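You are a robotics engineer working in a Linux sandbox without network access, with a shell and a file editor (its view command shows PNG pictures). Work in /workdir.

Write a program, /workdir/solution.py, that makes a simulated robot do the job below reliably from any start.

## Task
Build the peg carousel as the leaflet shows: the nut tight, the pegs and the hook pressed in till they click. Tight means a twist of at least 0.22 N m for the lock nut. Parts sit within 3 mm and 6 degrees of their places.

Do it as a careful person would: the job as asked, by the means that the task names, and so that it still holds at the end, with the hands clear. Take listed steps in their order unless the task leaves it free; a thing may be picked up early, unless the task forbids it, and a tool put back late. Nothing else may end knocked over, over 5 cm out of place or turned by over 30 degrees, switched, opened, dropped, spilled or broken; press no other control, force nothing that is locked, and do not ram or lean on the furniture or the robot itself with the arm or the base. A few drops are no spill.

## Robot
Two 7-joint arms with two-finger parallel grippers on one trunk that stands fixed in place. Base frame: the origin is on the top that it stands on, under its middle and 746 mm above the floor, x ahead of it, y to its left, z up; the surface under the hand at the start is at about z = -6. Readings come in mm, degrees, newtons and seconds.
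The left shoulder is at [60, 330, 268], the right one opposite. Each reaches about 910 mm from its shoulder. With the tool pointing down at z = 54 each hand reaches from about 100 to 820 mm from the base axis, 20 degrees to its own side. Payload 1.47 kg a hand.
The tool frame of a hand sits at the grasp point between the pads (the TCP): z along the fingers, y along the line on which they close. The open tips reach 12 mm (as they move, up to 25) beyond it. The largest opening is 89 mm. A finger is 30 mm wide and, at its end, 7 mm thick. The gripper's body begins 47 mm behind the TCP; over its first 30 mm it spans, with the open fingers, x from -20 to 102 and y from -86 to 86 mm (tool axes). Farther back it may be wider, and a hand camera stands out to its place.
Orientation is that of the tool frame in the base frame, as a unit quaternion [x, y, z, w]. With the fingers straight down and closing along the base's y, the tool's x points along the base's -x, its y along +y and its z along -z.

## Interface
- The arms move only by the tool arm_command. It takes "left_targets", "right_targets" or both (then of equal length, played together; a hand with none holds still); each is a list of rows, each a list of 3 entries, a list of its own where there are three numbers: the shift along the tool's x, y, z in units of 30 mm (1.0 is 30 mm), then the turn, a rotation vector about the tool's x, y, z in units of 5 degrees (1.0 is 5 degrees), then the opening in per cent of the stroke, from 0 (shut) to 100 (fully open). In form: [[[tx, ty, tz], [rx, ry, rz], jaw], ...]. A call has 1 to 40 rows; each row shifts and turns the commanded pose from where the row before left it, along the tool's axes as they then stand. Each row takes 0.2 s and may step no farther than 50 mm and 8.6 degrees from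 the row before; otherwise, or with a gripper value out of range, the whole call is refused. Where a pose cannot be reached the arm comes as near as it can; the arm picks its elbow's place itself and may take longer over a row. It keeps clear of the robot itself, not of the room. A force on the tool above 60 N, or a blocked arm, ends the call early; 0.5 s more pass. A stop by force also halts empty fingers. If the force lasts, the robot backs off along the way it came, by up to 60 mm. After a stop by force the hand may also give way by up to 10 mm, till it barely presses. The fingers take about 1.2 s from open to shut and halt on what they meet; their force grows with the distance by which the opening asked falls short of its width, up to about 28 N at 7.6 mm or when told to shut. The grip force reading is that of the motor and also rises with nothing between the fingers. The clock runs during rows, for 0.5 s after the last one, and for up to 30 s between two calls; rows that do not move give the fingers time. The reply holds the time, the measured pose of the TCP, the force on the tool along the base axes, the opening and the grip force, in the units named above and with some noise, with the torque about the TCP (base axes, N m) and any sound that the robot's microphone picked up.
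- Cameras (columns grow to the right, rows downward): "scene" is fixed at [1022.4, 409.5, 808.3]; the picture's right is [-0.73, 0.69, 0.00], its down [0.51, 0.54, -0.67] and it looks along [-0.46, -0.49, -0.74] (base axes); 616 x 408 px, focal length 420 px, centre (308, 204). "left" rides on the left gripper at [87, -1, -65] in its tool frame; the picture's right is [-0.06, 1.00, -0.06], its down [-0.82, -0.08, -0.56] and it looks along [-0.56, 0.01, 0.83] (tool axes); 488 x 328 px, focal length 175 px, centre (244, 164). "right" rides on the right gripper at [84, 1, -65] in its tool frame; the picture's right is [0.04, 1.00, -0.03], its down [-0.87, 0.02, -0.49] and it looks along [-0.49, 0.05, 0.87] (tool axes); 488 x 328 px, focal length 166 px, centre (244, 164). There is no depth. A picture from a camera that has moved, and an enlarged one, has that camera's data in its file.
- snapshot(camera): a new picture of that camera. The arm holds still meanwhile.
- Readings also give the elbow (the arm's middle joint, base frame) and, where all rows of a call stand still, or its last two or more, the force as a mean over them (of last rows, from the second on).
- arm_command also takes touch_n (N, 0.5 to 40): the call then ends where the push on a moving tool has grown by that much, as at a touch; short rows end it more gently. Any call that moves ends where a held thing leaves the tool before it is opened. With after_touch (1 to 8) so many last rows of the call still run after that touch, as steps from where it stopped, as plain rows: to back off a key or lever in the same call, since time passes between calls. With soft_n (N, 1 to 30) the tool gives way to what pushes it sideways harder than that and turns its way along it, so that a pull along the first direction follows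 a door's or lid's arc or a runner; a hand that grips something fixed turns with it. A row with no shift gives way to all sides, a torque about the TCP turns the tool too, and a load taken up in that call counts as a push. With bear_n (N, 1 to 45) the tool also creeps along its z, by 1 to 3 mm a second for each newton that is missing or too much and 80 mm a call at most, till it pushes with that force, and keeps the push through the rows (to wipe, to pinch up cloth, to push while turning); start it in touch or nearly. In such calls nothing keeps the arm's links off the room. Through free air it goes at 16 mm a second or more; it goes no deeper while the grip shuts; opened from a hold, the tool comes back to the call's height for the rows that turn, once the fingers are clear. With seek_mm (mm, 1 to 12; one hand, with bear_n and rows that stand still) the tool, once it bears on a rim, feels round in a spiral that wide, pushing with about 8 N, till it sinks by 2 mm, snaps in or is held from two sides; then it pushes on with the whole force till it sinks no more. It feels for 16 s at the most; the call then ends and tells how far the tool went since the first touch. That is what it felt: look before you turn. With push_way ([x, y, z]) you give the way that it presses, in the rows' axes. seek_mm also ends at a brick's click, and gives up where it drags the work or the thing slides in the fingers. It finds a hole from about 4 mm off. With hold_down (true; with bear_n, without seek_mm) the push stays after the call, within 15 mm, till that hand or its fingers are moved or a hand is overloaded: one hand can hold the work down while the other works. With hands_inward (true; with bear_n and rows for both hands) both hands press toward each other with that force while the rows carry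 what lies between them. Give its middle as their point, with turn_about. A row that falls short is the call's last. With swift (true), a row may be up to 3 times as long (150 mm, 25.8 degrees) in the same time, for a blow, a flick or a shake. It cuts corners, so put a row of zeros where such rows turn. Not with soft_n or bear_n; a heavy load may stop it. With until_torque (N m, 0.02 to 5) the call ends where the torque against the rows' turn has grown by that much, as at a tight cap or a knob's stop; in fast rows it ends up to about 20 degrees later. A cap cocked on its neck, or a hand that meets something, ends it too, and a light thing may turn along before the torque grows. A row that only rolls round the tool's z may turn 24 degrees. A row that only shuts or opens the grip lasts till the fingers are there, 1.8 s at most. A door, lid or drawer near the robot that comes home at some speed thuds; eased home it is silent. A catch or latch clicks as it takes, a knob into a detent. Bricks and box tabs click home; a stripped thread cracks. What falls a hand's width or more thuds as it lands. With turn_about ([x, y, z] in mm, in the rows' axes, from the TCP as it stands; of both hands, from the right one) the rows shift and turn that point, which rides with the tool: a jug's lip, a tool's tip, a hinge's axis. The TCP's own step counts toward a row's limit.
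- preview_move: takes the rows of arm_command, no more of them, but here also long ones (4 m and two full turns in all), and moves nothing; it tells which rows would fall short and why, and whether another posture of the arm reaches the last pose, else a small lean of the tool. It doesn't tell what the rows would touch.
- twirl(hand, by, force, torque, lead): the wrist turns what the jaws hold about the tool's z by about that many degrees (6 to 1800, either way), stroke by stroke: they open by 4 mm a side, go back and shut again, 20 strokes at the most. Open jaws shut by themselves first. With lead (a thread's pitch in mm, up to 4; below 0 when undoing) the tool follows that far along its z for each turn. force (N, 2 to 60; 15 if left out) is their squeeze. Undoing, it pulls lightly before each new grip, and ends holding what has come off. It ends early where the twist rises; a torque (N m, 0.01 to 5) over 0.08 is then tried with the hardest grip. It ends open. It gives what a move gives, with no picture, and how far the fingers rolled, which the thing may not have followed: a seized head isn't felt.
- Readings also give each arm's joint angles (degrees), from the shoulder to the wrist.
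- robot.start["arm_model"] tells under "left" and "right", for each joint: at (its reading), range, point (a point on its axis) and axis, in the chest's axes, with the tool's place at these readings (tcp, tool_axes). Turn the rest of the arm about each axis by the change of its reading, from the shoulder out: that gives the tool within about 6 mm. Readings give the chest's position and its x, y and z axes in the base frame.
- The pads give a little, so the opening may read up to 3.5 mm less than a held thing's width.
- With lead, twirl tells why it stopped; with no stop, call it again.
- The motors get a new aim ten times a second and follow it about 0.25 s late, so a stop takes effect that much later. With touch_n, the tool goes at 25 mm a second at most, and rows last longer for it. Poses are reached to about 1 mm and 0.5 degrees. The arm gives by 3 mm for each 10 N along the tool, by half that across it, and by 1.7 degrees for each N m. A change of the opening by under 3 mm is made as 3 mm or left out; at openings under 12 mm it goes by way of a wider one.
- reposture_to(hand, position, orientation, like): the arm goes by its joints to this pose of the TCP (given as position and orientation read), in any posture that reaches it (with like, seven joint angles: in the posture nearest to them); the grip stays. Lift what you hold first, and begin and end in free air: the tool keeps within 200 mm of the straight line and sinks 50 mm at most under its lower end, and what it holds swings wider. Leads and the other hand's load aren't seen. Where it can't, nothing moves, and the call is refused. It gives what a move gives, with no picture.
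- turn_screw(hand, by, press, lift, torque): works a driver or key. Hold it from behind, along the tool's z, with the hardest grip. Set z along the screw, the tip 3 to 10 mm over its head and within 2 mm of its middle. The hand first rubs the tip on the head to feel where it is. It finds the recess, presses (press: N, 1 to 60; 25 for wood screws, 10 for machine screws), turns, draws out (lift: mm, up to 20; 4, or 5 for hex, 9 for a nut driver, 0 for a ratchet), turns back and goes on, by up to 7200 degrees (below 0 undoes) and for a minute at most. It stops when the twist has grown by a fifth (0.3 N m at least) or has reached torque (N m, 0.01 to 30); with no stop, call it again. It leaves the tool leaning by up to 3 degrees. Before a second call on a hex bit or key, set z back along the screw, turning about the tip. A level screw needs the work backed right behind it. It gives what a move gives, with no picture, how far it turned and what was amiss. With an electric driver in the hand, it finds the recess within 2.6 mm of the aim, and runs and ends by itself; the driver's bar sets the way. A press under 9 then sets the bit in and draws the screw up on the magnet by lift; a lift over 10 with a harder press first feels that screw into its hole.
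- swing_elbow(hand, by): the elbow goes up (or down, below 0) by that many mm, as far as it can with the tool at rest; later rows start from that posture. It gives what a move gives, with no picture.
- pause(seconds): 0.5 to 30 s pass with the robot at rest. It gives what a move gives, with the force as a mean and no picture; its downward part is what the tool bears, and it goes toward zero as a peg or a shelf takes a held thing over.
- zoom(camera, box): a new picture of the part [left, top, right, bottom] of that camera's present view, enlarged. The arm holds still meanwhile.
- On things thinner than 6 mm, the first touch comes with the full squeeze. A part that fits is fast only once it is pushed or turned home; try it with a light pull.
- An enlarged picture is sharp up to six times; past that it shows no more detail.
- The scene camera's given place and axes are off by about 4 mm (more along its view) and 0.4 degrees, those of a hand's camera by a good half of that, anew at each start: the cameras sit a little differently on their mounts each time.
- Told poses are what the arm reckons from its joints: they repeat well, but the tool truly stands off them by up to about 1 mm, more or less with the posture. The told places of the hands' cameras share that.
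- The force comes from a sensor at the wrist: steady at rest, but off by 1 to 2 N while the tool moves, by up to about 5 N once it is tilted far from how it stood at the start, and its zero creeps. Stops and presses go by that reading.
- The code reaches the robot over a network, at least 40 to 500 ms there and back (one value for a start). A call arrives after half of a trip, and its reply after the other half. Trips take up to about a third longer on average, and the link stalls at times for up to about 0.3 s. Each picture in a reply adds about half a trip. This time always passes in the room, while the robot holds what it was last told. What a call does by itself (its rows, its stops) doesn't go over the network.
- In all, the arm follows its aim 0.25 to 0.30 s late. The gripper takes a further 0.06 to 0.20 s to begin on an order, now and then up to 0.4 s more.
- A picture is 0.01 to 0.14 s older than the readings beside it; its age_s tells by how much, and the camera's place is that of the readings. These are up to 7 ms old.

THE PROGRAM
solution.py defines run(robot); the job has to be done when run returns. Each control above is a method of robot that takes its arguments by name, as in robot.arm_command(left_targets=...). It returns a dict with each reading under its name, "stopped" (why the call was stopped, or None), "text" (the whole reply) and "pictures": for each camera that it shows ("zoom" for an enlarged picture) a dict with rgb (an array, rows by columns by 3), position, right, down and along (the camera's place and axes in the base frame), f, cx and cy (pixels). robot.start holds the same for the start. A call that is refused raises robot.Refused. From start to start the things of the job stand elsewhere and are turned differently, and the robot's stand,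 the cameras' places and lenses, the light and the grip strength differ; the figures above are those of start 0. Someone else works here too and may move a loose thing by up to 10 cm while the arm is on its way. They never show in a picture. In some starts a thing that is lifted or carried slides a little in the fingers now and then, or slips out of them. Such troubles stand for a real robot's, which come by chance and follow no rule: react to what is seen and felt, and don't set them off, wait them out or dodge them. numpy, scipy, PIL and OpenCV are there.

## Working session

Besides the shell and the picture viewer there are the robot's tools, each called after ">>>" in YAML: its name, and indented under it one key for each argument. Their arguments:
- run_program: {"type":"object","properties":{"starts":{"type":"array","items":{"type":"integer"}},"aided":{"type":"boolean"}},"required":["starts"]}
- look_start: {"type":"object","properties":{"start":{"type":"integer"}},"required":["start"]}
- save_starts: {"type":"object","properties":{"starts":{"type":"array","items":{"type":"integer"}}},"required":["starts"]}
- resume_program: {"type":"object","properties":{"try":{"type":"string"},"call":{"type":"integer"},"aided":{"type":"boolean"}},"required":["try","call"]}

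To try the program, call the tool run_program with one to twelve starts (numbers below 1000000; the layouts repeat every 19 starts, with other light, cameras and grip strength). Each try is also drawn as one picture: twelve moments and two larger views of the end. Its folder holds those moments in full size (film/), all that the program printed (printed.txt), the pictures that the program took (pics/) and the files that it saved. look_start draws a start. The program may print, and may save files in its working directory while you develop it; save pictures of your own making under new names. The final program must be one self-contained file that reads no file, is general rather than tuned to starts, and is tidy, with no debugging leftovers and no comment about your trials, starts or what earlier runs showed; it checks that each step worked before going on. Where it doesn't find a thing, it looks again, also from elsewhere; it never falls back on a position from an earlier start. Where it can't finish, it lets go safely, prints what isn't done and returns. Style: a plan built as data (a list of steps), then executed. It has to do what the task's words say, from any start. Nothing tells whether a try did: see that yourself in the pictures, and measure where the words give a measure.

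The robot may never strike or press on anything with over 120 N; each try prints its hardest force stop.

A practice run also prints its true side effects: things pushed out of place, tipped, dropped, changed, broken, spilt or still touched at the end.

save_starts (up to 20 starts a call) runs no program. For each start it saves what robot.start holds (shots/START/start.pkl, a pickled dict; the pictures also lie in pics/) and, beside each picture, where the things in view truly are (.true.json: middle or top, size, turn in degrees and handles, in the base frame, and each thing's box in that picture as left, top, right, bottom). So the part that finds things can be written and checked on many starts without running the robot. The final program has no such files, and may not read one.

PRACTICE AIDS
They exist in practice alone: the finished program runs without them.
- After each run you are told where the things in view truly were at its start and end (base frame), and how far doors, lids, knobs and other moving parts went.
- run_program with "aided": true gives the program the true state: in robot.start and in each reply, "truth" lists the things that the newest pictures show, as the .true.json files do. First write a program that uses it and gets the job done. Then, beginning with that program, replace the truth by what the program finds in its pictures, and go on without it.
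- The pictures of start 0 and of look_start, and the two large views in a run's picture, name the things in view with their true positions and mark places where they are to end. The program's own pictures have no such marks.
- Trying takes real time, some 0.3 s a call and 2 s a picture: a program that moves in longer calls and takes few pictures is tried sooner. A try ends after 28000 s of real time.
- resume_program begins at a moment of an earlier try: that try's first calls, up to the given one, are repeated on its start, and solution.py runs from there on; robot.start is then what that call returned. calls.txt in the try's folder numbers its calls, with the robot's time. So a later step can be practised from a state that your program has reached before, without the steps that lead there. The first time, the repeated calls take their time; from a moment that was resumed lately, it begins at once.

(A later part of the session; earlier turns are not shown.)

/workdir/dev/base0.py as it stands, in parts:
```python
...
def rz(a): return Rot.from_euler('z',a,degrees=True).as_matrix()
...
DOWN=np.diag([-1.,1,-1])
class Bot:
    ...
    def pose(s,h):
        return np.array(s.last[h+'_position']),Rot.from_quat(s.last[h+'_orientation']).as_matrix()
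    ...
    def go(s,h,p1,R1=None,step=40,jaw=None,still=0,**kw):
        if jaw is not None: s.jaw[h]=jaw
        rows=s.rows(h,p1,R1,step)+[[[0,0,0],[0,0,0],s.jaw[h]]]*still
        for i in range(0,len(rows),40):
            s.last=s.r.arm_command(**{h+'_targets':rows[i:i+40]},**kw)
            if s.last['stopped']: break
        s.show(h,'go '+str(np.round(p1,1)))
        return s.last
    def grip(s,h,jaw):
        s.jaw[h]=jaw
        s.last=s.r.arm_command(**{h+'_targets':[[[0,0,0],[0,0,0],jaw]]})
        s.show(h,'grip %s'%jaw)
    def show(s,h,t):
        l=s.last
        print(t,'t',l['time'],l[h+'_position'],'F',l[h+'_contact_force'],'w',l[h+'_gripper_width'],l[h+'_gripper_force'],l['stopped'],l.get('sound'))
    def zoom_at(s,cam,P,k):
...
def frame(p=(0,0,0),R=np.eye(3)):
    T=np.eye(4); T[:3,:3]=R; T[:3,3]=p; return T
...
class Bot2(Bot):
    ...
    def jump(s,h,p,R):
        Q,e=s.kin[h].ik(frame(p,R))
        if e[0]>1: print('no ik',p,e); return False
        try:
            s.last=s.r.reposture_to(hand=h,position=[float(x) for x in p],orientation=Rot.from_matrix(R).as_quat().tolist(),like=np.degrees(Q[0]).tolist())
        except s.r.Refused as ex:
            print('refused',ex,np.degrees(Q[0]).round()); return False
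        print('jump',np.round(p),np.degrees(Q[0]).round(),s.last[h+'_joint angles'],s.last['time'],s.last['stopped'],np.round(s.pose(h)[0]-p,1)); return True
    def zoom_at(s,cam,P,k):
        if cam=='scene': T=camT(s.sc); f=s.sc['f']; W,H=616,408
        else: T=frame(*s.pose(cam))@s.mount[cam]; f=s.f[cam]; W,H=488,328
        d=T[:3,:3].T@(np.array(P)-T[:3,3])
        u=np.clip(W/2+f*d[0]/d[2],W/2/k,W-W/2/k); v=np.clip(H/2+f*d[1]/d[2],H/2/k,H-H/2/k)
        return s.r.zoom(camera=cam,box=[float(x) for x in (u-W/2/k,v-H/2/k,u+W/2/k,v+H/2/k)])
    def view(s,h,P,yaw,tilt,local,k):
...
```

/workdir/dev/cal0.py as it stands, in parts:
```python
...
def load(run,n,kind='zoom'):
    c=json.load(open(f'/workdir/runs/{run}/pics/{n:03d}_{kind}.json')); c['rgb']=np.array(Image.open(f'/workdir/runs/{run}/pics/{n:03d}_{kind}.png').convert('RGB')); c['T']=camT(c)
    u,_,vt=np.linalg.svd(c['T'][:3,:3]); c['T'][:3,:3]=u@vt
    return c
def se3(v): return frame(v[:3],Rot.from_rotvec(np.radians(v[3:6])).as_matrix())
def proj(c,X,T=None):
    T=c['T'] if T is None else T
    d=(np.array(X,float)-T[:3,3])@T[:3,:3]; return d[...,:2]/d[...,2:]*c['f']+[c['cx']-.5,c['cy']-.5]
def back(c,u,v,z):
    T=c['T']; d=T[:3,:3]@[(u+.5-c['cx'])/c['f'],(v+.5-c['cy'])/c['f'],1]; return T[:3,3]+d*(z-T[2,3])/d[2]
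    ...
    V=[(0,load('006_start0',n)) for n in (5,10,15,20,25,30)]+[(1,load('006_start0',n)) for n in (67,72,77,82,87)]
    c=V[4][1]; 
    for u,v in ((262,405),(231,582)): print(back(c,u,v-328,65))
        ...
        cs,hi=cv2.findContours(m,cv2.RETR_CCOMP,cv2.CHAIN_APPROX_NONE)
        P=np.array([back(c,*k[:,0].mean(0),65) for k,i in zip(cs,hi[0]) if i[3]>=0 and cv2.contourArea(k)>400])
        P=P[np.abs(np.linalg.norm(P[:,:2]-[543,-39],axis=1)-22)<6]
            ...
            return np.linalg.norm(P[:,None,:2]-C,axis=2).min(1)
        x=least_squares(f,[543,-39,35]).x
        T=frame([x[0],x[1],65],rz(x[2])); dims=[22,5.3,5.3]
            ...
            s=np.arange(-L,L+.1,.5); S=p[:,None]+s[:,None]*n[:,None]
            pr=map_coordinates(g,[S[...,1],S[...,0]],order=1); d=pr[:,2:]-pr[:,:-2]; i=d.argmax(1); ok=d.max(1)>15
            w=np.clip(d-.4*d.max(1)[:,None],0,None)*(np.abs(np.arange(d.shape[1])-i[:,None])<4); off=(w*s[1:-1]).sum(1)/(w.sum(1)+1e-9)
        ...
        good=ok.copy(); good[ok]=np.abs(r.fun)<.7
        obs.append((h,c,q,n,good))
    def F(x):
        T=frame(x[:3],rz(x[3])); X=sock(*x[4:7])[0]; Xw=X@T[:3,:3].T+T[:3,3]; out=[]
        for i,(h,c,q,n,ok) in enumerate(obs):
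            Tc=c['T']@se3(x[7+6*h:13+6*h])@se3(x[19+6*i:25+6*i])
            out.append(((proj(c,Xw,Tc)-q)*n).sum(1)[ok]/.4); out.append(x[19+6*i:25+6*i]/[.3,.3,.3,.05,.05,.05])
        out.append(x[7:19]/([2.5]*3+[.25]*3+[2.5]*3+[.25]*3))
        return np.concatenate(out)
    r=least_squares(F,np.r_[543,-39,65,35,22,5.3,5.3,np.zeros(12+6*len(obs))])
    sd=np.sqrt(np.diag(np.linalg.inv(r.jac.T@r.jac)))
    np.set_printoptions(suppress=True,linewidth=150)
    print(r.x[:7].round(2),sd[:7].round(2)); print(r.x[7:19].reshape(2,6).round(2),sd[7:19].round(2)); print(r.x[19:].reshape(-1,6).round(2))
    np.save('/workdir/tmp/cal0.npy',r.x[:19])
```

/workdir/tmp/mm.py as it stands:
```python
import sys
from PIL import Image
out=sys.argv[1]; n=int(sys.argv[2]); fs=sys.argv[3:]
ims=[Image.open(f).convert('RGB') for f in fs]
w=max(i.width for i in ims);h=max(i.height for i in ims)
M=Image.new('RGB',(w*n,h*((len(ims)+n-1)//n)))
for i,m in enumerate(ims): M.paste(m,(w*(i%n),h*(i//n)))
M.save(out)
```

```bash
cd /workdir; python3 - <<'E'
s=open('dev/cal0.py').read()
s=s.replace("pr=map_coordinates(g,[S[...,1],S[...,0]],order=1);","pr=map_coordinates(g,[S[...,1],S[...,0]],order=1); pr=np.maximum(pr,.6*pr.max(1)[:,None]) if L>3 else pr;")
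s=s.replace("out.append(((proj(c,Xw,Tc)-q)*n).sum(1)[ok]/.4)","out.append(((proj(dict(c,f=c['f']*(1+x[-1-h]/100)),Xw,Tc)-q)*n).sum(1)[ok]/.4)")
s=s.replace("out.append(x[7:19]/([2.5]*3+[.25]*3+[2.5]*3+[.25]*3))","out.append(x[7:19]/([5]*3+[.25]*3+[5]*3+[.25]*3)); out.append(x[-2:]/float(sys.argv[1]))")
s=s.replace("np.zeros(12+6*len(obs))","np.zeros(14+6*len(obs))").replace("r.x[19:].reshape(-1,6).round(2))","r.x[19:-2].reshape(-1,6).round(2),r.x[-2:],sd[-2:],r.cost)")
open('dev/cal0.py','w').write(s)
E
python3 dev/cal0.py 3 | tail -15; python3 dev/cal0.py 0.001 | tail -14
```

```text
1 [543.52 -40.78  81.25] [-0.32 -0.24 25.96] [22.    4.85  4.87] 0.12 168
[542.27 -39.28  65.76  25.84  22.87   5.05   5.06] [0.1  0.1  0.41 0.1  0.48 0.11 0.11]
[[-0.66 -1.57 -0.26 -0.1  -0.18  0.19]
 [-0.34 -0.58  7.79 -0.03  0.02  0.11]] [0.3  0.29 3.56 0.04 0.08 0.08 0.24 0.4  3.42 0.05 0.07 0.09]
[[ 0.49  0.17 -0.29  0.01  0.05  0.01]
 [-0.02 -0.55 -0.28  0.04 -0.    0.  ]
 [-0.3   0.49  0.34 -0.04 -0.04 -0.02]
 [-0.5  -0.42 -0.27  0.03 -0.06 -0.03]
 [ 0.46  0.1   0.15 -0.02  0.04  0.03]
 [-0.12  0.21  0.34 -0.02  0.01  0.02]
 [-0.22  0.47  0.18 -0.01 -0.02  0.01]
 [ 0.68  0.09  0.41  0.    0.03  0.02]
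 [-0.45 -0.42 -0.07  0.02 -0.01 -0.02]
 [ 0.35 -0.52 -0.6   0.02  0.03 -0.01]
 [-0.35  0.38  0.11 -0.04 -0.03 -0.  ]] [0.98061448 0.6779888 ] [0.42823855 0.53802825] 212.35203011143523
[542.26 -39.29  65.81  25.84  23.04   5.08   5.1 ] [0.1  0.1  0.41 0.1  0.48 0.11 0.11]
[[-0.64 -1.51 -0.43 -0.1  -0.16  0.19]
 [-0.34 -0.53  8.1  -0.05  0.03  0.12]] [0.3  0.29 3.52 0.04 0.08 0.08 0.24 0.4  3.37 0.05 0.07 0.09]
[[ 0.49  0.17 -0.28  0.01  0.05  0.01]
 [-0.02 -0.55 -0.28  0.04 -0.    0.  ]
 [-0.3   0.5   0.34 -0.04 -0.04 -0.02]
 [-0.51 -0.43 -0.27  0.03 -0.06 -0.03]
 [ 0.46  0.09  0.16 -0.02  0.04  0.03]
 [-0.13  0.22  0.34 -0.03  0.01  0.02]
 [-0.23  0.47  0.18 -0.01 -0.02  0.01]
 [ 0.68  0.09  0.4   0.    0.03  0.02]
 [-0.46 -0.42 -0.07  0.02 -0.01 -0.02]
 [ 0.35 -0.52 -0.61  0.02  0.03 -0.01]
 [-0.35  0.37  0.13 -0.04 -0.03  0.  ]] [0.00000546 0.00000232] [0.001 0.001] 215.78230444166695
```

```bash
cd /workdir; cat dev/base0.py > solution.py; cat >> solution.py <<'E'
def run(robot):
    b=Bot2(robot)
    H=[542.3,-39.3,66]
    b.jump('left',[400,430,300],rz(180)@DOWN)
    for h,yaw in (('right',215),('left',145)):
        for loc,k in (([60,0,50],3),([60,0,150],5),([60,0,280],6),([120,0,150],5),([-60,0,150],6),([40,150,130],4),([40,-150,130],4)):
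            b.view(h,H,yaw,10,loc,k)
        b.view(h,[520,-150 if h=='right' else 100,10],yaw,10,[0,0,300],1.5)
        b.view(h,[300,-150 if h=='right' else 100,100],300 if h=='right' else 60,0,[-100,0,250],1.3)
        b.jump(h,[400,430 if h=='left' else -430,300],rz(180)@DOWN)
    C=np.array([560,250,380.]); ray=C-b.sc['position']; ray/=np.linalg.norm(ray)
    z=np.array([0,0,-1.]); z-=ray*(z@ray); z/=np.linalg.norm(z)
    for R,js in ((np.c_[ray,np.cross(z,ray),z],(100,45,0)),(np.c_[np.cross(ray,z),ray,z],(0,100))):
        b.jump('left',C+80*z,R)
        for j in js:
            b.grip('left',j); b.zoom_at('scene',C,2.2); print('POSE',b.last['left_position'],b.last['left_orientation'])
E
```

```text
(no output)
```

>>> run_program:
  starts: [0]
  aided: true

```text
start 0: the program ran to its end; ended at 75 s after 55 calls; force stops 0; side effects: none; picture: runs/007_start0/film.png
truly, at the start (base frame, mm): carousel arm middle [629.0, -293.0, 20.0], turned 86.0 degrees; carousel arm middle [657.0, -101.0, 11.0], turned 84.0 degrees; carousel arm middle [572.0, -192.0, 19.0], turned -118.0 degrees; carousel arm middle [503.0, -284.0, 20.0], turned 86.0 degrees; carousel arm middle [374.0, -357.0, 0.0], turned 136.0 degrees; carousel arm middle [538.0, -400.0, 5.0], turned -3.0 degrees; hanging peg middle [704.0, 224.0, 8.0], turned 49.0 degrees; hanging peg middle [548.0, 209.0, 45.0], turned 79.0 degrees; hanging peg middle [635.0, 237.0, 14.0], turned -80.0 degrees; hanging peg middle [552.0, 257.0, 45.0], turned 139.0 degrees; hanging peg middle [598.0, 253.0, 45.0], turned 70.0 degrees; hanging peg middle [502.0, 212.0, 45.0], turned 84.0 degrees; hanging peg middle [506.0, 260.0, 45.0], turned -81.0 degrees; hanging peg middle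 [453.0, 168.0, 45.0], turned 89.0 degrees; hanging peg middle [594.0, 205.0, 45.0], turned 45.0 degrees; hanging peg middle [545.0, 161.0, 45.0], turned -171.0 degrees
truly, at the end (base frame, mm): carousel arm middle [629.0, -293.0, 20.0], turned 86.0 degrees; carousel arm middle [657.0, -101.0, 11.0], turned 84.0 degrees; carousel arm middle [572.0, -192.0, 19.0], turned -118.0 degrees; carousel arm middle [503.0, -284.0, 20.0], turned 86.0 degrees; carousel arm middle [374.0, -357.0, 0.0], turned 136.0 degrees; carousel arm middle [538.0, -400.0, 5.0], turned -3.0 degrees; hanging peg middle [704.0, 224.0, 8.0], turned 49.0 degrees; hanging peg middle [548.0, 209.0, 45.0], turned 79.0 degrees; hanging peg middle [635.0, 237.0, 14.0], turned -80.0 degrees; hanging peg middle [552.0, 257.0, 45.0], turned 139.0 degrees; hanging peg middle [598.0, 253.0, 45.0], turned 70.0 degrees; hanging peg middle [502.0, 212.0, 45.0], turned 84.0 degrees; hanging peg middle [506.0, 260.0, 45.0], turned -81.0 degrees; hanging peg middle [453.0, 168.0, 45.0], turned 89.0 degrees; hanging peg middle [594.0, 205.0, 45.0], turned 45.0 degrees; hanging peg middle [545.0, 161.0, 45.0], turned -171.0 degrees
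ne [ 0.4 -0.2  0.1]
jump [487.  -0. 180.] [ 38.   9.  -0. 117.  -1.  44.   3.] [37.1, 9.3, 0.7, 116.7, -0.8, 44.0, 3.6] 33.5 None [0.3 0.9 0.1]
go [ 4.868e+02 -4.000e-01  1.048e+02] t 34.9 [486.8, -0.3, 105.4] F [0.6, -0.4, -0.2] w 88.8 0.1 None None
    [36.8, 16.3, 1.1, 121.1, -1.3, 32.5, 3.5]
go [ 4.868e+02 -3.000e-01  1.800e+02] t 37.3 [487.1, -1.8, 179.1] F [0.2, -0.4, -0.2] w 88.8 0.1 None None
jump [473.  10. 203.] [ 38.   5.  -0. 119.  -1.  47.   3.] [36.3, 4.5, 1.8, 118.8, -0.8, 46.4, 3.2] 38.4 None [ 0.1 -0.1 -0.1]
jump [454.  22. 331.] [ 38.  -4.   0. 108.  -1.  67.   3.] [35.6, -4.3, 2.4, 107.7, -0.3, 66.3, 2.9] 40.4 None [ 0.3 -0.3 -0.4]
jump [424.  43. 193.] [ 38.  -5.   0. 132.  -1.  43.   4.] [35.1, -5.4, 3.3, 132.2, -0.2, 43.1, 3.2] 42.5 None [ 0.2 -0.3 -0.5]
jump [569. -58. 224.] [37. 26. -0. 86. -0. 58.  3.] [34.7, 26.1, 3.5, 85.6, -2.2, 58.2, 3.3] 45.0 None [ 0.3 -0.1 -0.1]
jump [578. 119. 187.] [ 21.  12.   0. 111.   3.  47. -16.] [20.7, 12.4, 0.7, 111.4, 3.3, 46.3, -16.0] 47.0 None [0.9 0.4 0. ]
jump [ 406. -127.  187.] [ 54.  15.  -0. 108.  -4.  48.  21.] [53.4, 15.1, 0.6, 107.5, -4.7, 48.0, 21.7] 49.2 None [-0.   0.1 -0.5]
jump [477. 130. 305.] [ 25. -11.  -0. 119.   2.  62. -11.] [25.3, -10.8, -0.5, 118.5, 2.0, 62.6, -11.0] 52.1 None [ 0.5 -0.3 -0.8]
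jump [250.  13. 350.] [ 59. -21.  -0. 118.   0.  83. -61.] [57.3, -20.8, 1.3, 117.6, 0.5, 83.3, -61.3] 55.4 None [ 0.7 -0.2  0. ]
jump [400 430 300] [-16. -24.  -0. 129.   0.  76. -16.] [-15.8, -24.3, -0.6, 128.7, 0.0, 75.5, -16.3] 58.5 None [ 0.4  0.  -0.3]
jump [610. 267. 320.] [   8.   -8.    3.  125.  -38.   31. -123.] [7.1, -7.8, 3.5, 124.9, -38.0, 31.4, -123.0] 61.8 None [ 0.5 -0.3  0.4]
grip 100 t 62.8 [610.1, 267.2, 320.1] F [0.3, -0.4, -0.7] w 88.8 0.0 None None
POSE [610.1, 267.2, 320.1] [-0.155, 0.923, 0.059, 0.347]
grip 45 t 65.2 [610.1, 267.2, 320.1] F [0.4, -0.4, -0.7] w 40.3 0.0 None None
POSE [610.1, 267.2, 320.1] [-0.155, 0.923, 0.059, 0.347]
grip 0 t 67.3 [610.1, 267.2, 320.1] F [0.4, -0.3, -0.7] w 0.0 20.7 None None
POSE [610.1, 267.2, 320.1] [-0.155, 0.923, 0.059, 0.347]
jump [610. 267. 320.] [  8.  -8.   3. 125. -38.  31. -33.] [7.0, -7.8, 3.5, 125.1, -38.4, 31.2, -32.5] 70.6 None [ 0.4  0.2 -0.4]
grip 0 t 71.6 [610.2, 267.3, 319.6] F [0.3, -0.2, -0.4] w 0.0 20.3 None None
POSE [610.2, 267.3, 319.6] [0.762, -0.543, 0.204, -0.289]
grip 100 t 74.3 [610.3, 267.3, 319.6] F [0.4, -0.4, -0.5] w 88.5 0.0 None None
POSE [610.3, 267.3, 319.6] [0.762, -0.544, 0.204, -0.286]
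```

```bash
cd /workdir; ls runs/007_start0/pics/*zoom.png | xargs -n1 basename | tr '\n' ' '; python3 - <<'E'
import glob,os
N=[int(os.path.basename(f)[:3]) for f in sorted(glob.glob('runs/007_start0/pics/*zoom.png'))]
s=open('dev/cal0.py').read()
s=s.replace("    c=V[4][1]; ","    V+=[(0,load('007_start0',n)) for n in %s]+[(1,load('007_start0',n)) for n in %s]\n    c=V[4][1]; "%(N[:7],N[9:16]))
s=s.replace("cv2.contourArea(k)>400","cv2.contourArea(k)>200").replace("x=least_squares(f,[543,-39,35]).x","x=least_squares(f,[*P[:,:2].mean(0),26]).x")
s=s.replace("np.r_[543,-39,65,35,22","np.r_[543,-39,65,26,22")
open('dev/cal1.py','w').write(s)
E
python3 dev/cal1.py 3 | tail -42;python3 dev/cal1.py 0.001 | tail -28 | sed -n '1,3p;$p'
```

```text
005_zoom.png 008_zoom.png 011_zoom.png 013_zoom.png 015_zoom.png 018_zoom.png 020_zoom.png 023_zoom.png 025_zoom.png 030_zoom.png 034_zoom.png 036_zoom.png 039_zoom.png 041_zoom.png 043_zoom.png 046_zoom.png 048_zoom.png 051_zoom.png 056_zoom.png 058_zoom.png 061_zoom.png 064_zoom.png 067_zoom.png 0 [540.25 -41.18  69.68] [ 0.1  -0.58 26.12] [22.    4.82  4.84] 0.12 168
0 [539.   -42.    77.82] [-0.49  0.5  26.1 ] [22.    4.81  4.82] 0.12 168
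0 [537.54 -43.68  88.48] [ 8.000e-02 -2.000e-02  2.608e+01] [22.    4.78  4.8 ] 0.1 168
0 [535.01 -44.86  76.67] [-0.   -0.04 26.11] [22.    4.85  4.86] 0.1 161
0 [547.3  -36.89  79.37] [-2.000e-02  1.600e-01  2.606e+01] [22.    4.82  4.83] 0.11 168
0 [533.75 -30.22  76.65] [-0.000e+00 -2.000e-02  2.612e+01] [22.    4.84  4.85] 0.08 168
0 [547.3  -51.34  75.84] [-0.09  0.06 26.11] [22.    4.84  4.87] 0.08 160
1 [543.2  -40.29  68.47] [-0.93 -0.08 25.95] [22.    3.52  5.22] 0.16 146
1 [542.79 -40.03  76.97] [ 0.67  1.44 25.92] [22.    4.14  5.06] 0.16 147
1 [540.89 -38.67  96.11] [ 0.53 -0.04 25.94] [22.    4.84  4.83] 0.1 168
1 [529.54 -33.48  56.32] [ -0.98 -21.89  27.14] [22.    3.9   2.15] 0.14 28
1 [550.35 -45.4   86.26] [4.000e-02 2.000e-02 2.595e+01] [22.    4.86  4.87] 0.12 166
1 [551.91 -30.76  83.78] [ 0.16 -0.14 25.91] [22.    4.88  4.9 ] 0.11 168
1 [536.45 -51.25  83.3 ] [2.000e-02 4.000e-02 2.591e+01] [22.    4.87  4.9 ] 0.11 168
[542.16 -39.17  66.07  25.81  24.12   5.23   5.34] [0.09 0.09 0.38 0.05 0.02 0.   0.  ]
[[-0.04 -0.74 -8.23 -0.03 -0.17  0.23]
 [-0.64  2.5  -1.03  0.54  0.21  0.1 ]] [0.15 0.24 0.42 0.03 0.04 0.04 0.15 0.24 0.43 0.03 0.04 0.04]
[[  0.22  -0.06  -0.16   0.02   0.03  -0.  ]
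 [ -0.14  -0.7   -0.12   0.03  -0.01  -0.01]
 [ -0.45   0.19   0.37  -0.03  -0.05  -0.03]
 [ -0.57  -0.61  -0.14   0.03  -0.06  -0.04]
 [  0.22  -0.16   0.25  -0.     0.02   0.02]
 [ -0.37  -0.02   0.42  -0.04  -0.01  -0.  ]
 [ -0.25  -0.04   1.8   -0.08  -0.08   0.08]
 [  0.96  -0.52   1.99  -0.1   -0.01   0.1 ]
 [ -0.45  -1.16   1.4   -0.07  -0.07   0.06]
 [  0.48  -1.3    0.83  -0.06  -0.02   0.07]
 [ -0.42  -0.     1.98  -0.04  -0.04   0.06]
 [  0.19   0.02   0.33  -0.05   0.     0.03]
 [  0.21   0.28  -0.05  -0.01   0.01   0.02]
 [ -0.08   0.25  -0.45  -0.    -0.01  -0.02]
 [ -0.09   0.58  -0.16  -0.02  -0.     0.02]
 [  0.18  -0.15  -0.15   0.04   0.03  -0.  ]
 [ -0.2   -0.01   0.01   0.01  -0.01   0.03]
 [  0.89   0.4   -0.17   0.02   0.04  -0.01]
 [  0.06   1.99  -1.76   0.31   0.04   0.16]
 [ -0.05   2.27  -1.97  -0.27  -0.06   0.1 ]
 [ -0.48   0.66   2.35  -0.31  -0.1    0.06]
 [  0.21  -3.02 -11.81   1.24   0.68  -0.81]
 [ -0.21   0.51   1.08  -0.1   -0.08   0.06]
 [ -0.11   0.32   2.77  -0.24  -0.2   -0.04]
 [  0.29   0.3    1.31  -0.24  -0.04   0.12]] [-0.23189569 -0.20729738] [0.13811483 0.15002686] 13443.706064830927
[542.14 -39.17  65.96  25.81  24.11   5.23   5.34] [0.09 0.09 0.38 0.05 0.02 0.   0.  ]
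[[-0.06 -0.84 -8.44 -0.04 -0.17  0.23]
 [-0.64  2.38 -1.27  0.53  0.21  0.1 ]] [0.15 0.23 0.38 0.03 0.04 0.04 0.15 0.24 0.37 0.03 0.04 0.04]
 [  0.22   0.27   1.34  -0.25  -0.05   0.12]] [-0.00001152 -0.00000875] [0.00099997 0.00099998] 13445.952051795464
```

```bash
cd /workdir; sed -i 's/        obs.append((h,c,q,n,good))/        if abs(dims[1]-4.85)<.1: obs.append((h,c,q,n,good))/' dev/cal1.py; python3 dev/cal1.py 3 | tail -25 | sed -n '1,3p;$p';python3 dev/cal1.py 0.001 | tail -25
cat > dev/meas.py <<'E'
from cal0 import *
x=np.load('/workdir/tmp/cal0.npy')
OFF={'right':se3(x[7:13]),'left':se3(x[13:19])}
def L(run,n,h,kind='zoom'):
    c=load(run,n,kind)
    if h: c['T']=c['T']@OFF[h]
    return c
def ortho(c,T,x0,x1,y0,y1,s,grid=10):
    xs=np.arange(x0,x1,1/s); ys=np.arange(y1,y0,-1/s); X,Y=np.meshgrid(xs,ys)
    P=np.stack([X,Y,0*X],-1)@T[:3,:3].T+T[:3,3]; p=proj(c,P).astype(np.float32)
    im=cv2.remap(c['rgb'],p[...,0],p[...,1],cv2.INTER_CUBIC); im=(255*(im/255.)**.7).astype(np.uint8); ov=im.copy()
    for v in range(int(np.ceil(x0/grid))*grid,int(x1),grid):
        u=int(round((v-x0)*s)); cv2.line(ov,(u,0),(u,len(ys)),(0,255,0),1)
    for v in range(int(np.ceil(y0/grid))*grid,int(y1),grid):
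        u=int(round((y1-v)*s)); cv2.line(ov,(0,u),(len(xs),u),(0,255,0),1)
    im=cv2.addWeighted(im,.7,ov,.3,0)
    for v in range(int(np.ceil(x0/grid))*grid,int(x1),grid): cv2.putText(im,str(v),(int((v-x0)*s)+1,12),0,.38,(255,0,255),1)
    for v in range(int(np.ceil(y0/grid))*grid,int(y1),grid): cv2.putText(im,str(v),(1,int((y1-v)*s)-2),0,.38,(255,0,255),1)
    return im
def save(ims,f,cols):
    w=max(i.shape[1] for i in ims);h=max(i.shape[0] for i in ims)
    M=np.zeros((h*((len(ims)+cols-1)//cols),w*cols,3),np.uint8)
    for i,m in enumerate(ims): M[h*(i//cols):h*(i//cols)+m.shape[0],w*(i%cols):w*(i%cols)+m.shape[1]]=m
    Image.fromarray(M).save(f)
E
cd dev; python3 - <<'E'
from meas import *
ims=[]
for n,p,q in ((56,[610.1, 267.2, 320.1],[-0.155, 0.923, 0.059, 0.347]),(58,[610.1, 267.2, 320.1],[-0.155, 0.923, 0.059, 0.347]),(61,[610.1, 267.2, 320.1],[-0.155, 0.923, 0.059, 0.347]),(64,[610.2, 267.3, 319.6],[0.762, -0.543, 0.204, -0.289])):
    R=Rot.from_quat(q).as_matrix(); a=R[:,1] if n<63 else R[:,0]
    ims.append(ortho(L('007_start0',n,None),frame(p,np.c_[a,-R[:,2],np.cross(a,-R[:,2])]),-100 if n<63 else -80,100 if n<63 else 120,-35,190,3.2,20))
save(ims[:1]+ims[2:],'../tmp/a.png',3); save(ims[1:2],'../tmp/b.png',1)
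E
```

```text
[542.22 -39.28  66.04  25.81  23.99   5.28   5.3 ] [0.1  0.09 0.38 0.05 0.02 0.   0.  ]
[[ 0.01 -0.98 -7.69 -0.04 -0.17  0.23]
 [-0.2   0.43  0.85 -0.04 -0.    0.13]] [0.15 0.24 0.42 0.03 0.04 0.04 0.16 0.25 0.46 0.03 0.04 0.05]
 [-0.42  0.29  0.02 -0.01 -0.05 -0.05]] [0.30330135 0.03897523] [0.15908193 0.15088584] 487.13266376786595
[542.24 -39.29  66.09  25.81  23.99   5.29   5.3 ] [0.09 0.09 0.38 0.05 0.02 0.   0.  ]
[[ 0.02 -0.94 -7.71 -0.04 -0.17  0.23]
 [-0.19  0.51  1.31 -0.03 -0.    0.13]] [0.15 0.23 0.38 0.03 0.04 0.04 0.16 0.24 0.38 0.03 0.04 0.05]
[[ 0.26  0.09 -0.25  0.01  0.04 -0.01]
 [-0.22 -0.65 -0.25  0.03 -0.01 -0.01]
 [-0.52  0.44  0.37 -0.04 -0.06 -0.03]
 [-0.75 -0.5  -0.24  0.02 -0.07 -0.04]
 [ 0.25 -0.03  0.18 -0.01  0.02  0.02]
 [-0.36  0.19  0.44 -0.05 -0.01  0.  ]
 [-0.22  0.3   0.04 -0.   -0.02  0.01]
 [ 0.82 -0.06  0.28  0.    0.04  0.03]
 [-0.37 -0.63 -0.22  0.03 -0.   -0.01]
 [ 0.46 -0.72 -0.76  0.03  0.04 -0.  ]
 [-0.28  0.14 -0.   -0.02 -0.02  0.01]
 [ 0.24  0.07  0.13 -0.04  0.01  0.03]
 [ 0.25  0.11 -0.02  0.    0.02  0.02]
 [-0.06 -0.07 -0.19  0.03 -0.   -0.02]
 [-0.04  0.12 -0.14  0.    0.    0.02]
 [ 0.2   0.03 -0.02  0.02  0.03 -0.  ]
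 [ 0.41 -0.08  0.08  0.01  0.03  0.03]
 [ 0.34  0.29 -0.12  0.01  0.   -0.01]
 [-0.17  0.04  0.24 -0.02 -0.02 -0.01]
 [ 0.01  0.21 -0.13 -0.02 -0.01  0.01]
 [ 0.12  0.39  0.6  -0.    0.03  0.03]
 [-0.37  0.33 -0.04  0.01 -0.04 -0.05]] [0.00001201 0.00000118] [0.00099998 0.00099998] 488.9737157972753
```

View /workdir/tmp/a.png

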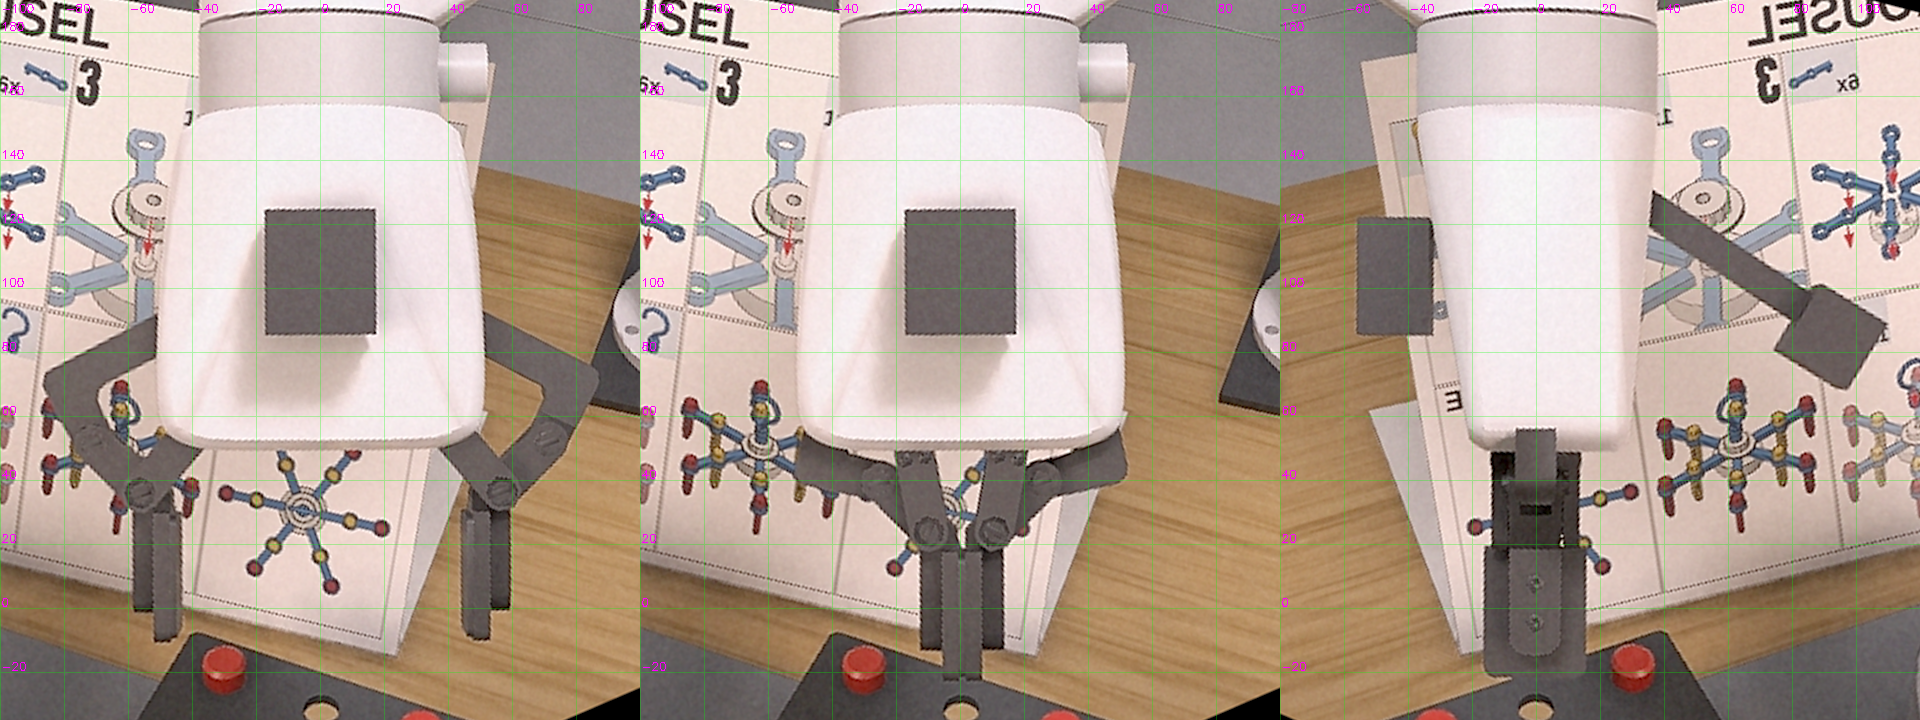

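```bash
cd /workdir
cd dev; python3 - <<'E'
from meas import *
def B(z): return frame([542.24,-39.29,66+z],rz(-4.19)@rz(90))
ims=[ortho(L('007_start0',23,'right'),B(-43),-360,40,-190,190,2.3,20),ortho(L('007_start0',48,'left'),B(-1),-40,360,-190,190,2.3,20)]
save(ims,'../tmp/a.png',2)
E
```

```text
(no output)
```

View /workdir/tmp/a.png

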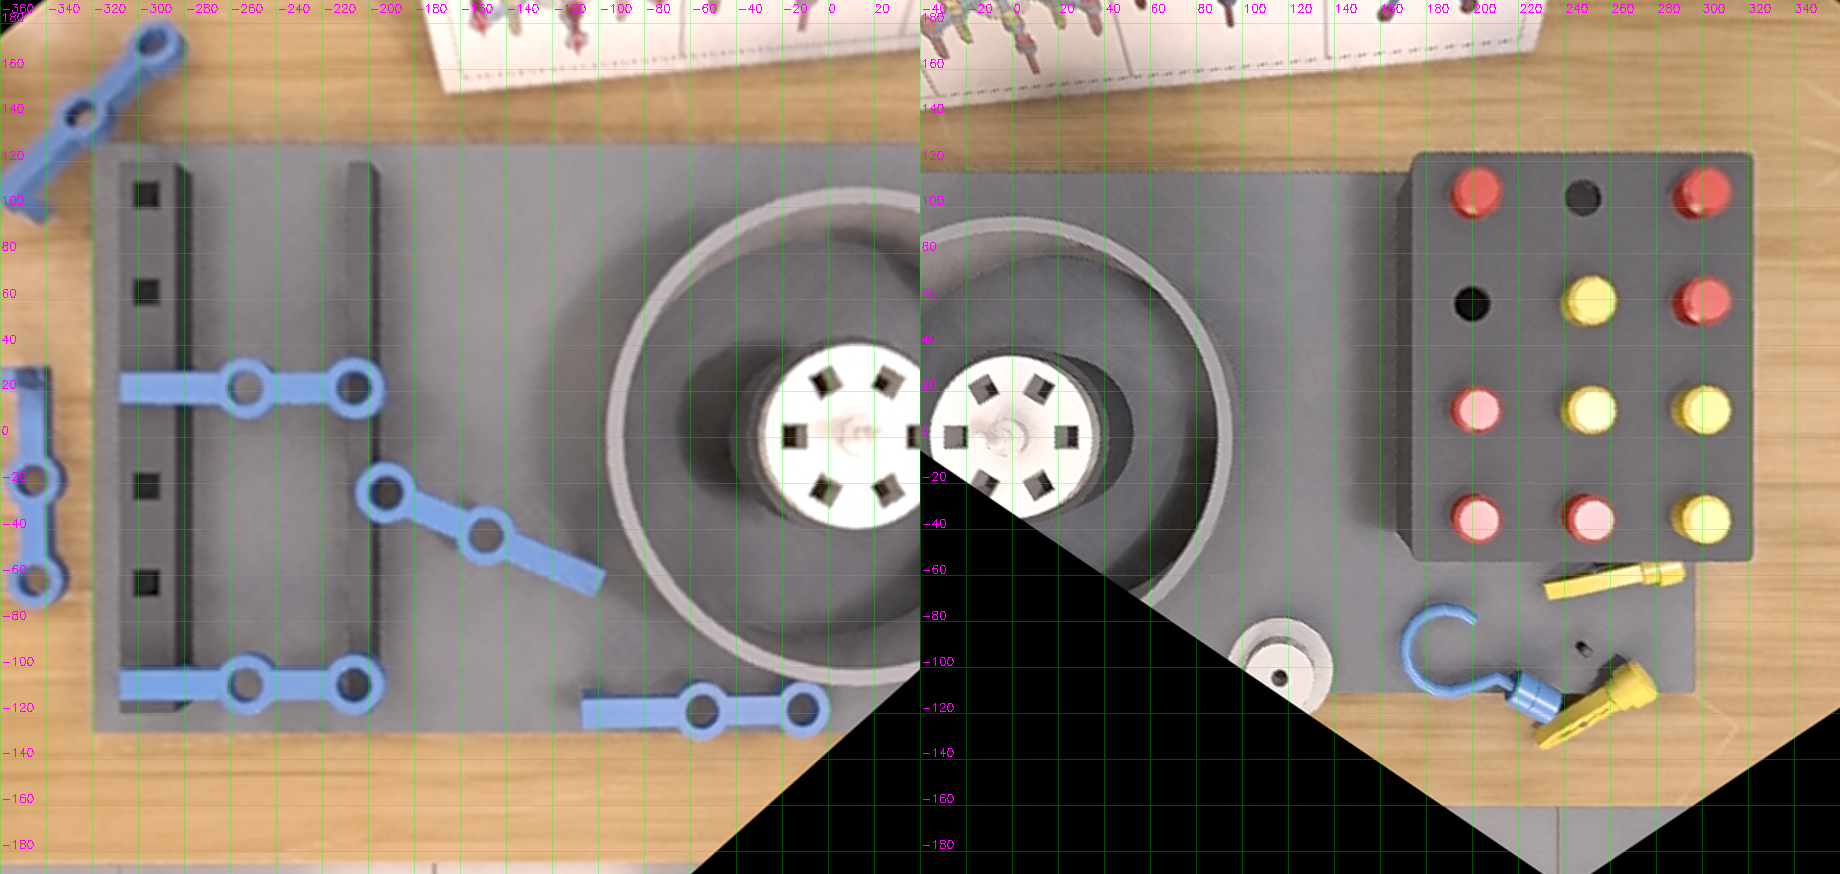

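```bash
cd /workdir/dev; python3 - <<'E'
from meas import *
np.set_printoptions(suppress=True,precision=1)
def B(z): return frame([542.24,-39.29,66+z],rz(-4.19)@rz(90))
def facing(c,p,up=(0,0,1)):
    up=np.array(up,float); n=c['T'][:3,3]-p; n-=up*(n@up); n/=np.linalg.norm(n); return frame(p,np.c_[np.cross(up,n),up,n])
ims=[]
c=L('006_start0',30,'right'); ims.append(ortho(c,facing(c,np.array([542.24,-39.29,66])),-20,20,-5,45,12,5))
# peg lying flat
c=L('006_start0',111,'left'); a=back(c,80,850-656,12); b=back(c,406,768-656,6); d=(a-b)/np.linalg.norm(a-b); print(a,b,np.linalg.norm(a-b))
ims.append(ortho(c,facing(c,a,d),-15,15,-70,5,8,5))
c=L('006_start0',101,'left'); a=back(c,1105-976,590-328,17.5); b=back(c,1335-976,362-328,-3); d=(a-b)/np.linalg.norm(a-b); print(a,b,np.linalg.norm(a-b))
ims.append(ortho(c,facing(c,a,d),-15,15,-70,5,8,5))
c=L('006_start0',96,'left'); a=back(c,583-488,423-328,12); b=back(c,698-488,486-328,10); d=(b-a)/np.linalg.norm(a-b); print(a,b,np.linalg.norm(a-b))
ims.append(ortho(c,facing(c,a,d),-35,35,-5,95,6,5))
M=np.concatenate([i[:600] for i in ims],1); Image.fromarray(M).save('../tmp/a.png')
ims=[]
c=L('005_start0',16,'right'); ims.append(ortho(c,B(-34)@frame([-296.5,21,0]),-15,110,-20,20,7,5))
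c=L('006_start0',45,'right'); ims.append(ortho(c,frame([538,-400,17],rz(-3)),-65,60,-20,20,7,5))
c=L('006_start0',92,'left'); print(back(c,211,470-328,20)); ims.append(np.concatenate([ortho(c,frame([668,63,z]),-30,30,-30,30,7,5) for z in (20,5)],1))
ims.append(ortho(L('007_start0',48,'left'),B(-64),-40,360,-170,-60,2.2,20)); ims[-1]=np.concatenate([ims[-1],ortho(L('007_start0',23,'right'),B(-64),-360,40,90,170,2.2,20)],0)
save(ims,'../tmp/b.png',2)
E
```

```text
[630.1 271.5  12. ] [640.8 203.2   6. ] 69.45106274984748
[686.2 247.1  17.5] [726.  198.3  -3. ] 66.2368507269275
[697.9 202.3  12. ] [681.4 175.6  10. ] 31.353563247261786
[673.2  66.2  20. ]
```

View /workdir/tmp/a.png

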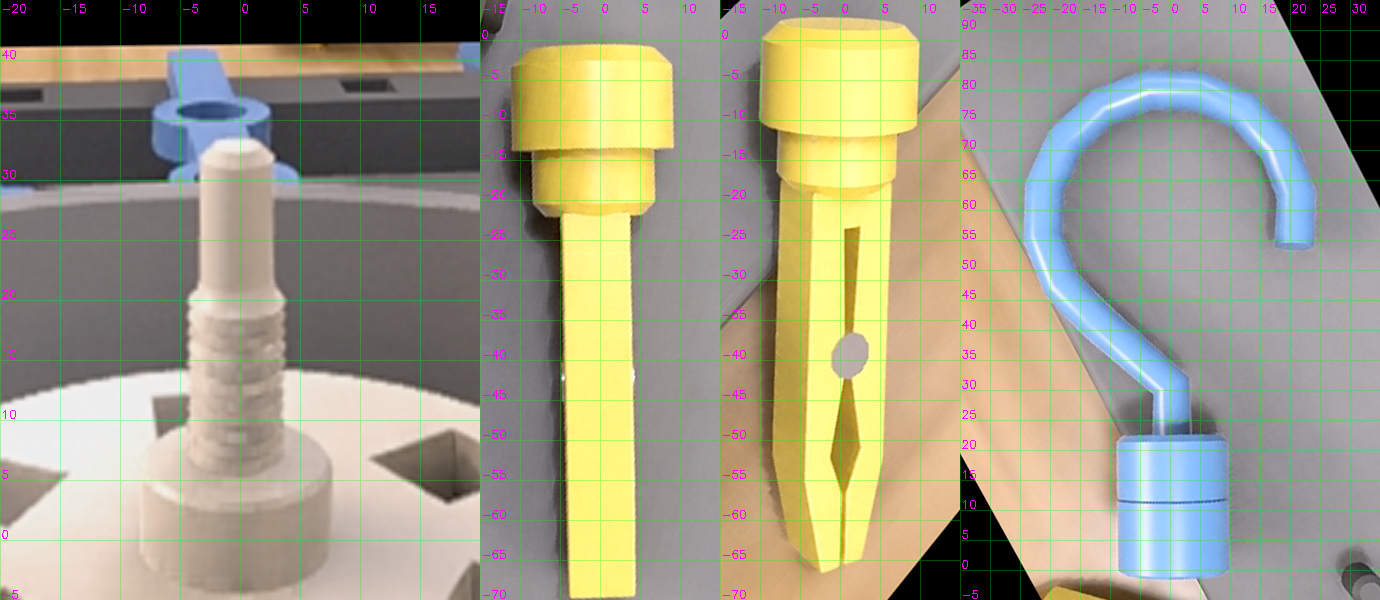

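View /workdir/tmp/b.png

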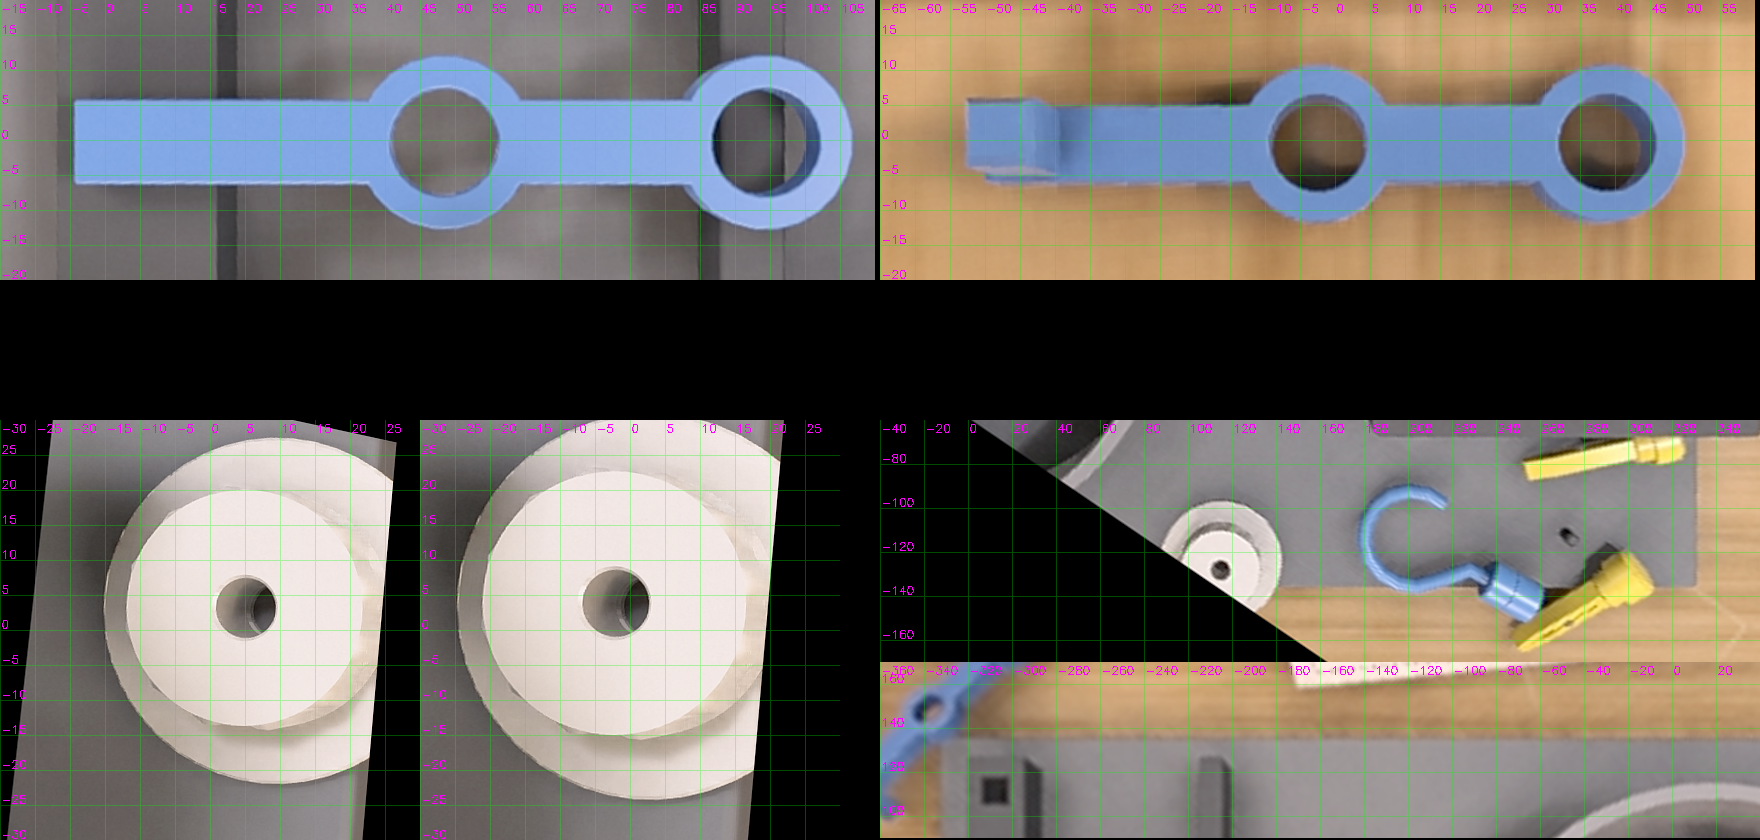

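```bash
cd /workdir
cat dev/base0.py > solution.py; cat >> solution.py <<'E'
B=frame([542.24,-39.29,66],rz(85.81))
def W(*p): return B[:3,:3]@np.array(p,float)+B[:3,3]
def still(b,h,n=1,**kw):
    b.last=b.r.arm_command(**{h+'_targets':[[[0,0,0],[0,0,0],b.jaw[h]]]*n},**kw); b.show(h,'still %s'%kw); extra(b)
def extra(b): print('    ',{k:v for k,v in b.last.items() if not k.startswith(('left_','right_','chest','left j','right j')) and k not in('text','pictures','truth','time','stopped')})
def run(robot):
    b=Bot2(robot); up=np.array([0,0,1.])
    b.jump('left',[400,430,300],rz(180)@DOWN)
    h='right'
    for Y,a in ((21,180),(-105,0)):
        R=rz(85.81+180)@DOWN; p=W(-296+19,Y,-34-7+24.6)
        b.jump(h,p+70*up,R); b.grip(h,32); b.go(h,p+15*up,R); b.go(h,p,R,touch_n=5); b.grip(h,0); b.go(h,p+130*up,R)
        R=rz(85.81+180+a)@DOWN; p=W(*(rz(a)@[24+19,0,1+24.6]))
        b.jump(h,p+70*up,R); b.go(h,p+22*up,R,still=2); b.go(h,p+20*up,R,still=2)
        b.zoom_at(h,p-10*up+R[:,0]*20,2)
        b.go(h,p-2*up,R,touch_n=5); extra(b)
        if b.pose(h)[0][2]>p[2]+2: still(b,h,3,bear_n=10,seek_mm=3)
        b.grip(h,25); b.go(h,p+70*up,R); b.zoom_at(h,p-20*up,2.5)
    b.jump('right',[400,-430,300],rz(180)@DOWN)
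    h='left'; R=rz(145)@DOWN; p=np.array([673.2,66.2,6+5+24])
    b.jump(h,p+70*up,rz(240)@DOWN);b.zoom_at(h,p-22*up,5)
    b.jump(h,p+70*up,R); b.zoom_at(h,p-22*up,5); b.grip(h,52); b.go(h,p+15*up,R); b.go(h,p-4*up,R,touch_n=3); b.go(h,b.pose(h)[0]+2*up,R); b.grip(h,0); b.go(h,p+130*up,R)
    p=W(0,0,32.5+5+24)
    b.jump(h,p+40*up,R); b.go(h,p+6*up,R,still=2); b.go(h,p+5*up,R,still=2); b.zoom_at(h,p-30*up,3)
    b.go(h,p-30*up,R,touch_n=4); extra(b)
    if b.pose(h)[0][2]>p[2]-5: still(b,h,3,bear_n=6,seek_mm=3)
    b.zoom_at('scene',W(0,0,10),6)
    for i in range(6):
        b.last=robot.twirl(hand=h,by=1440,force=20,torque=0.3,lead=2); b.show(h,'twirl'); extra(b); print(b.last[h+'_torque'],b.last[h+'_joint angles'])
        b.zoom_at('scene',W(0,0,10),6)
        if b.last['stopped']: break
E
```

```text
(no output)
```

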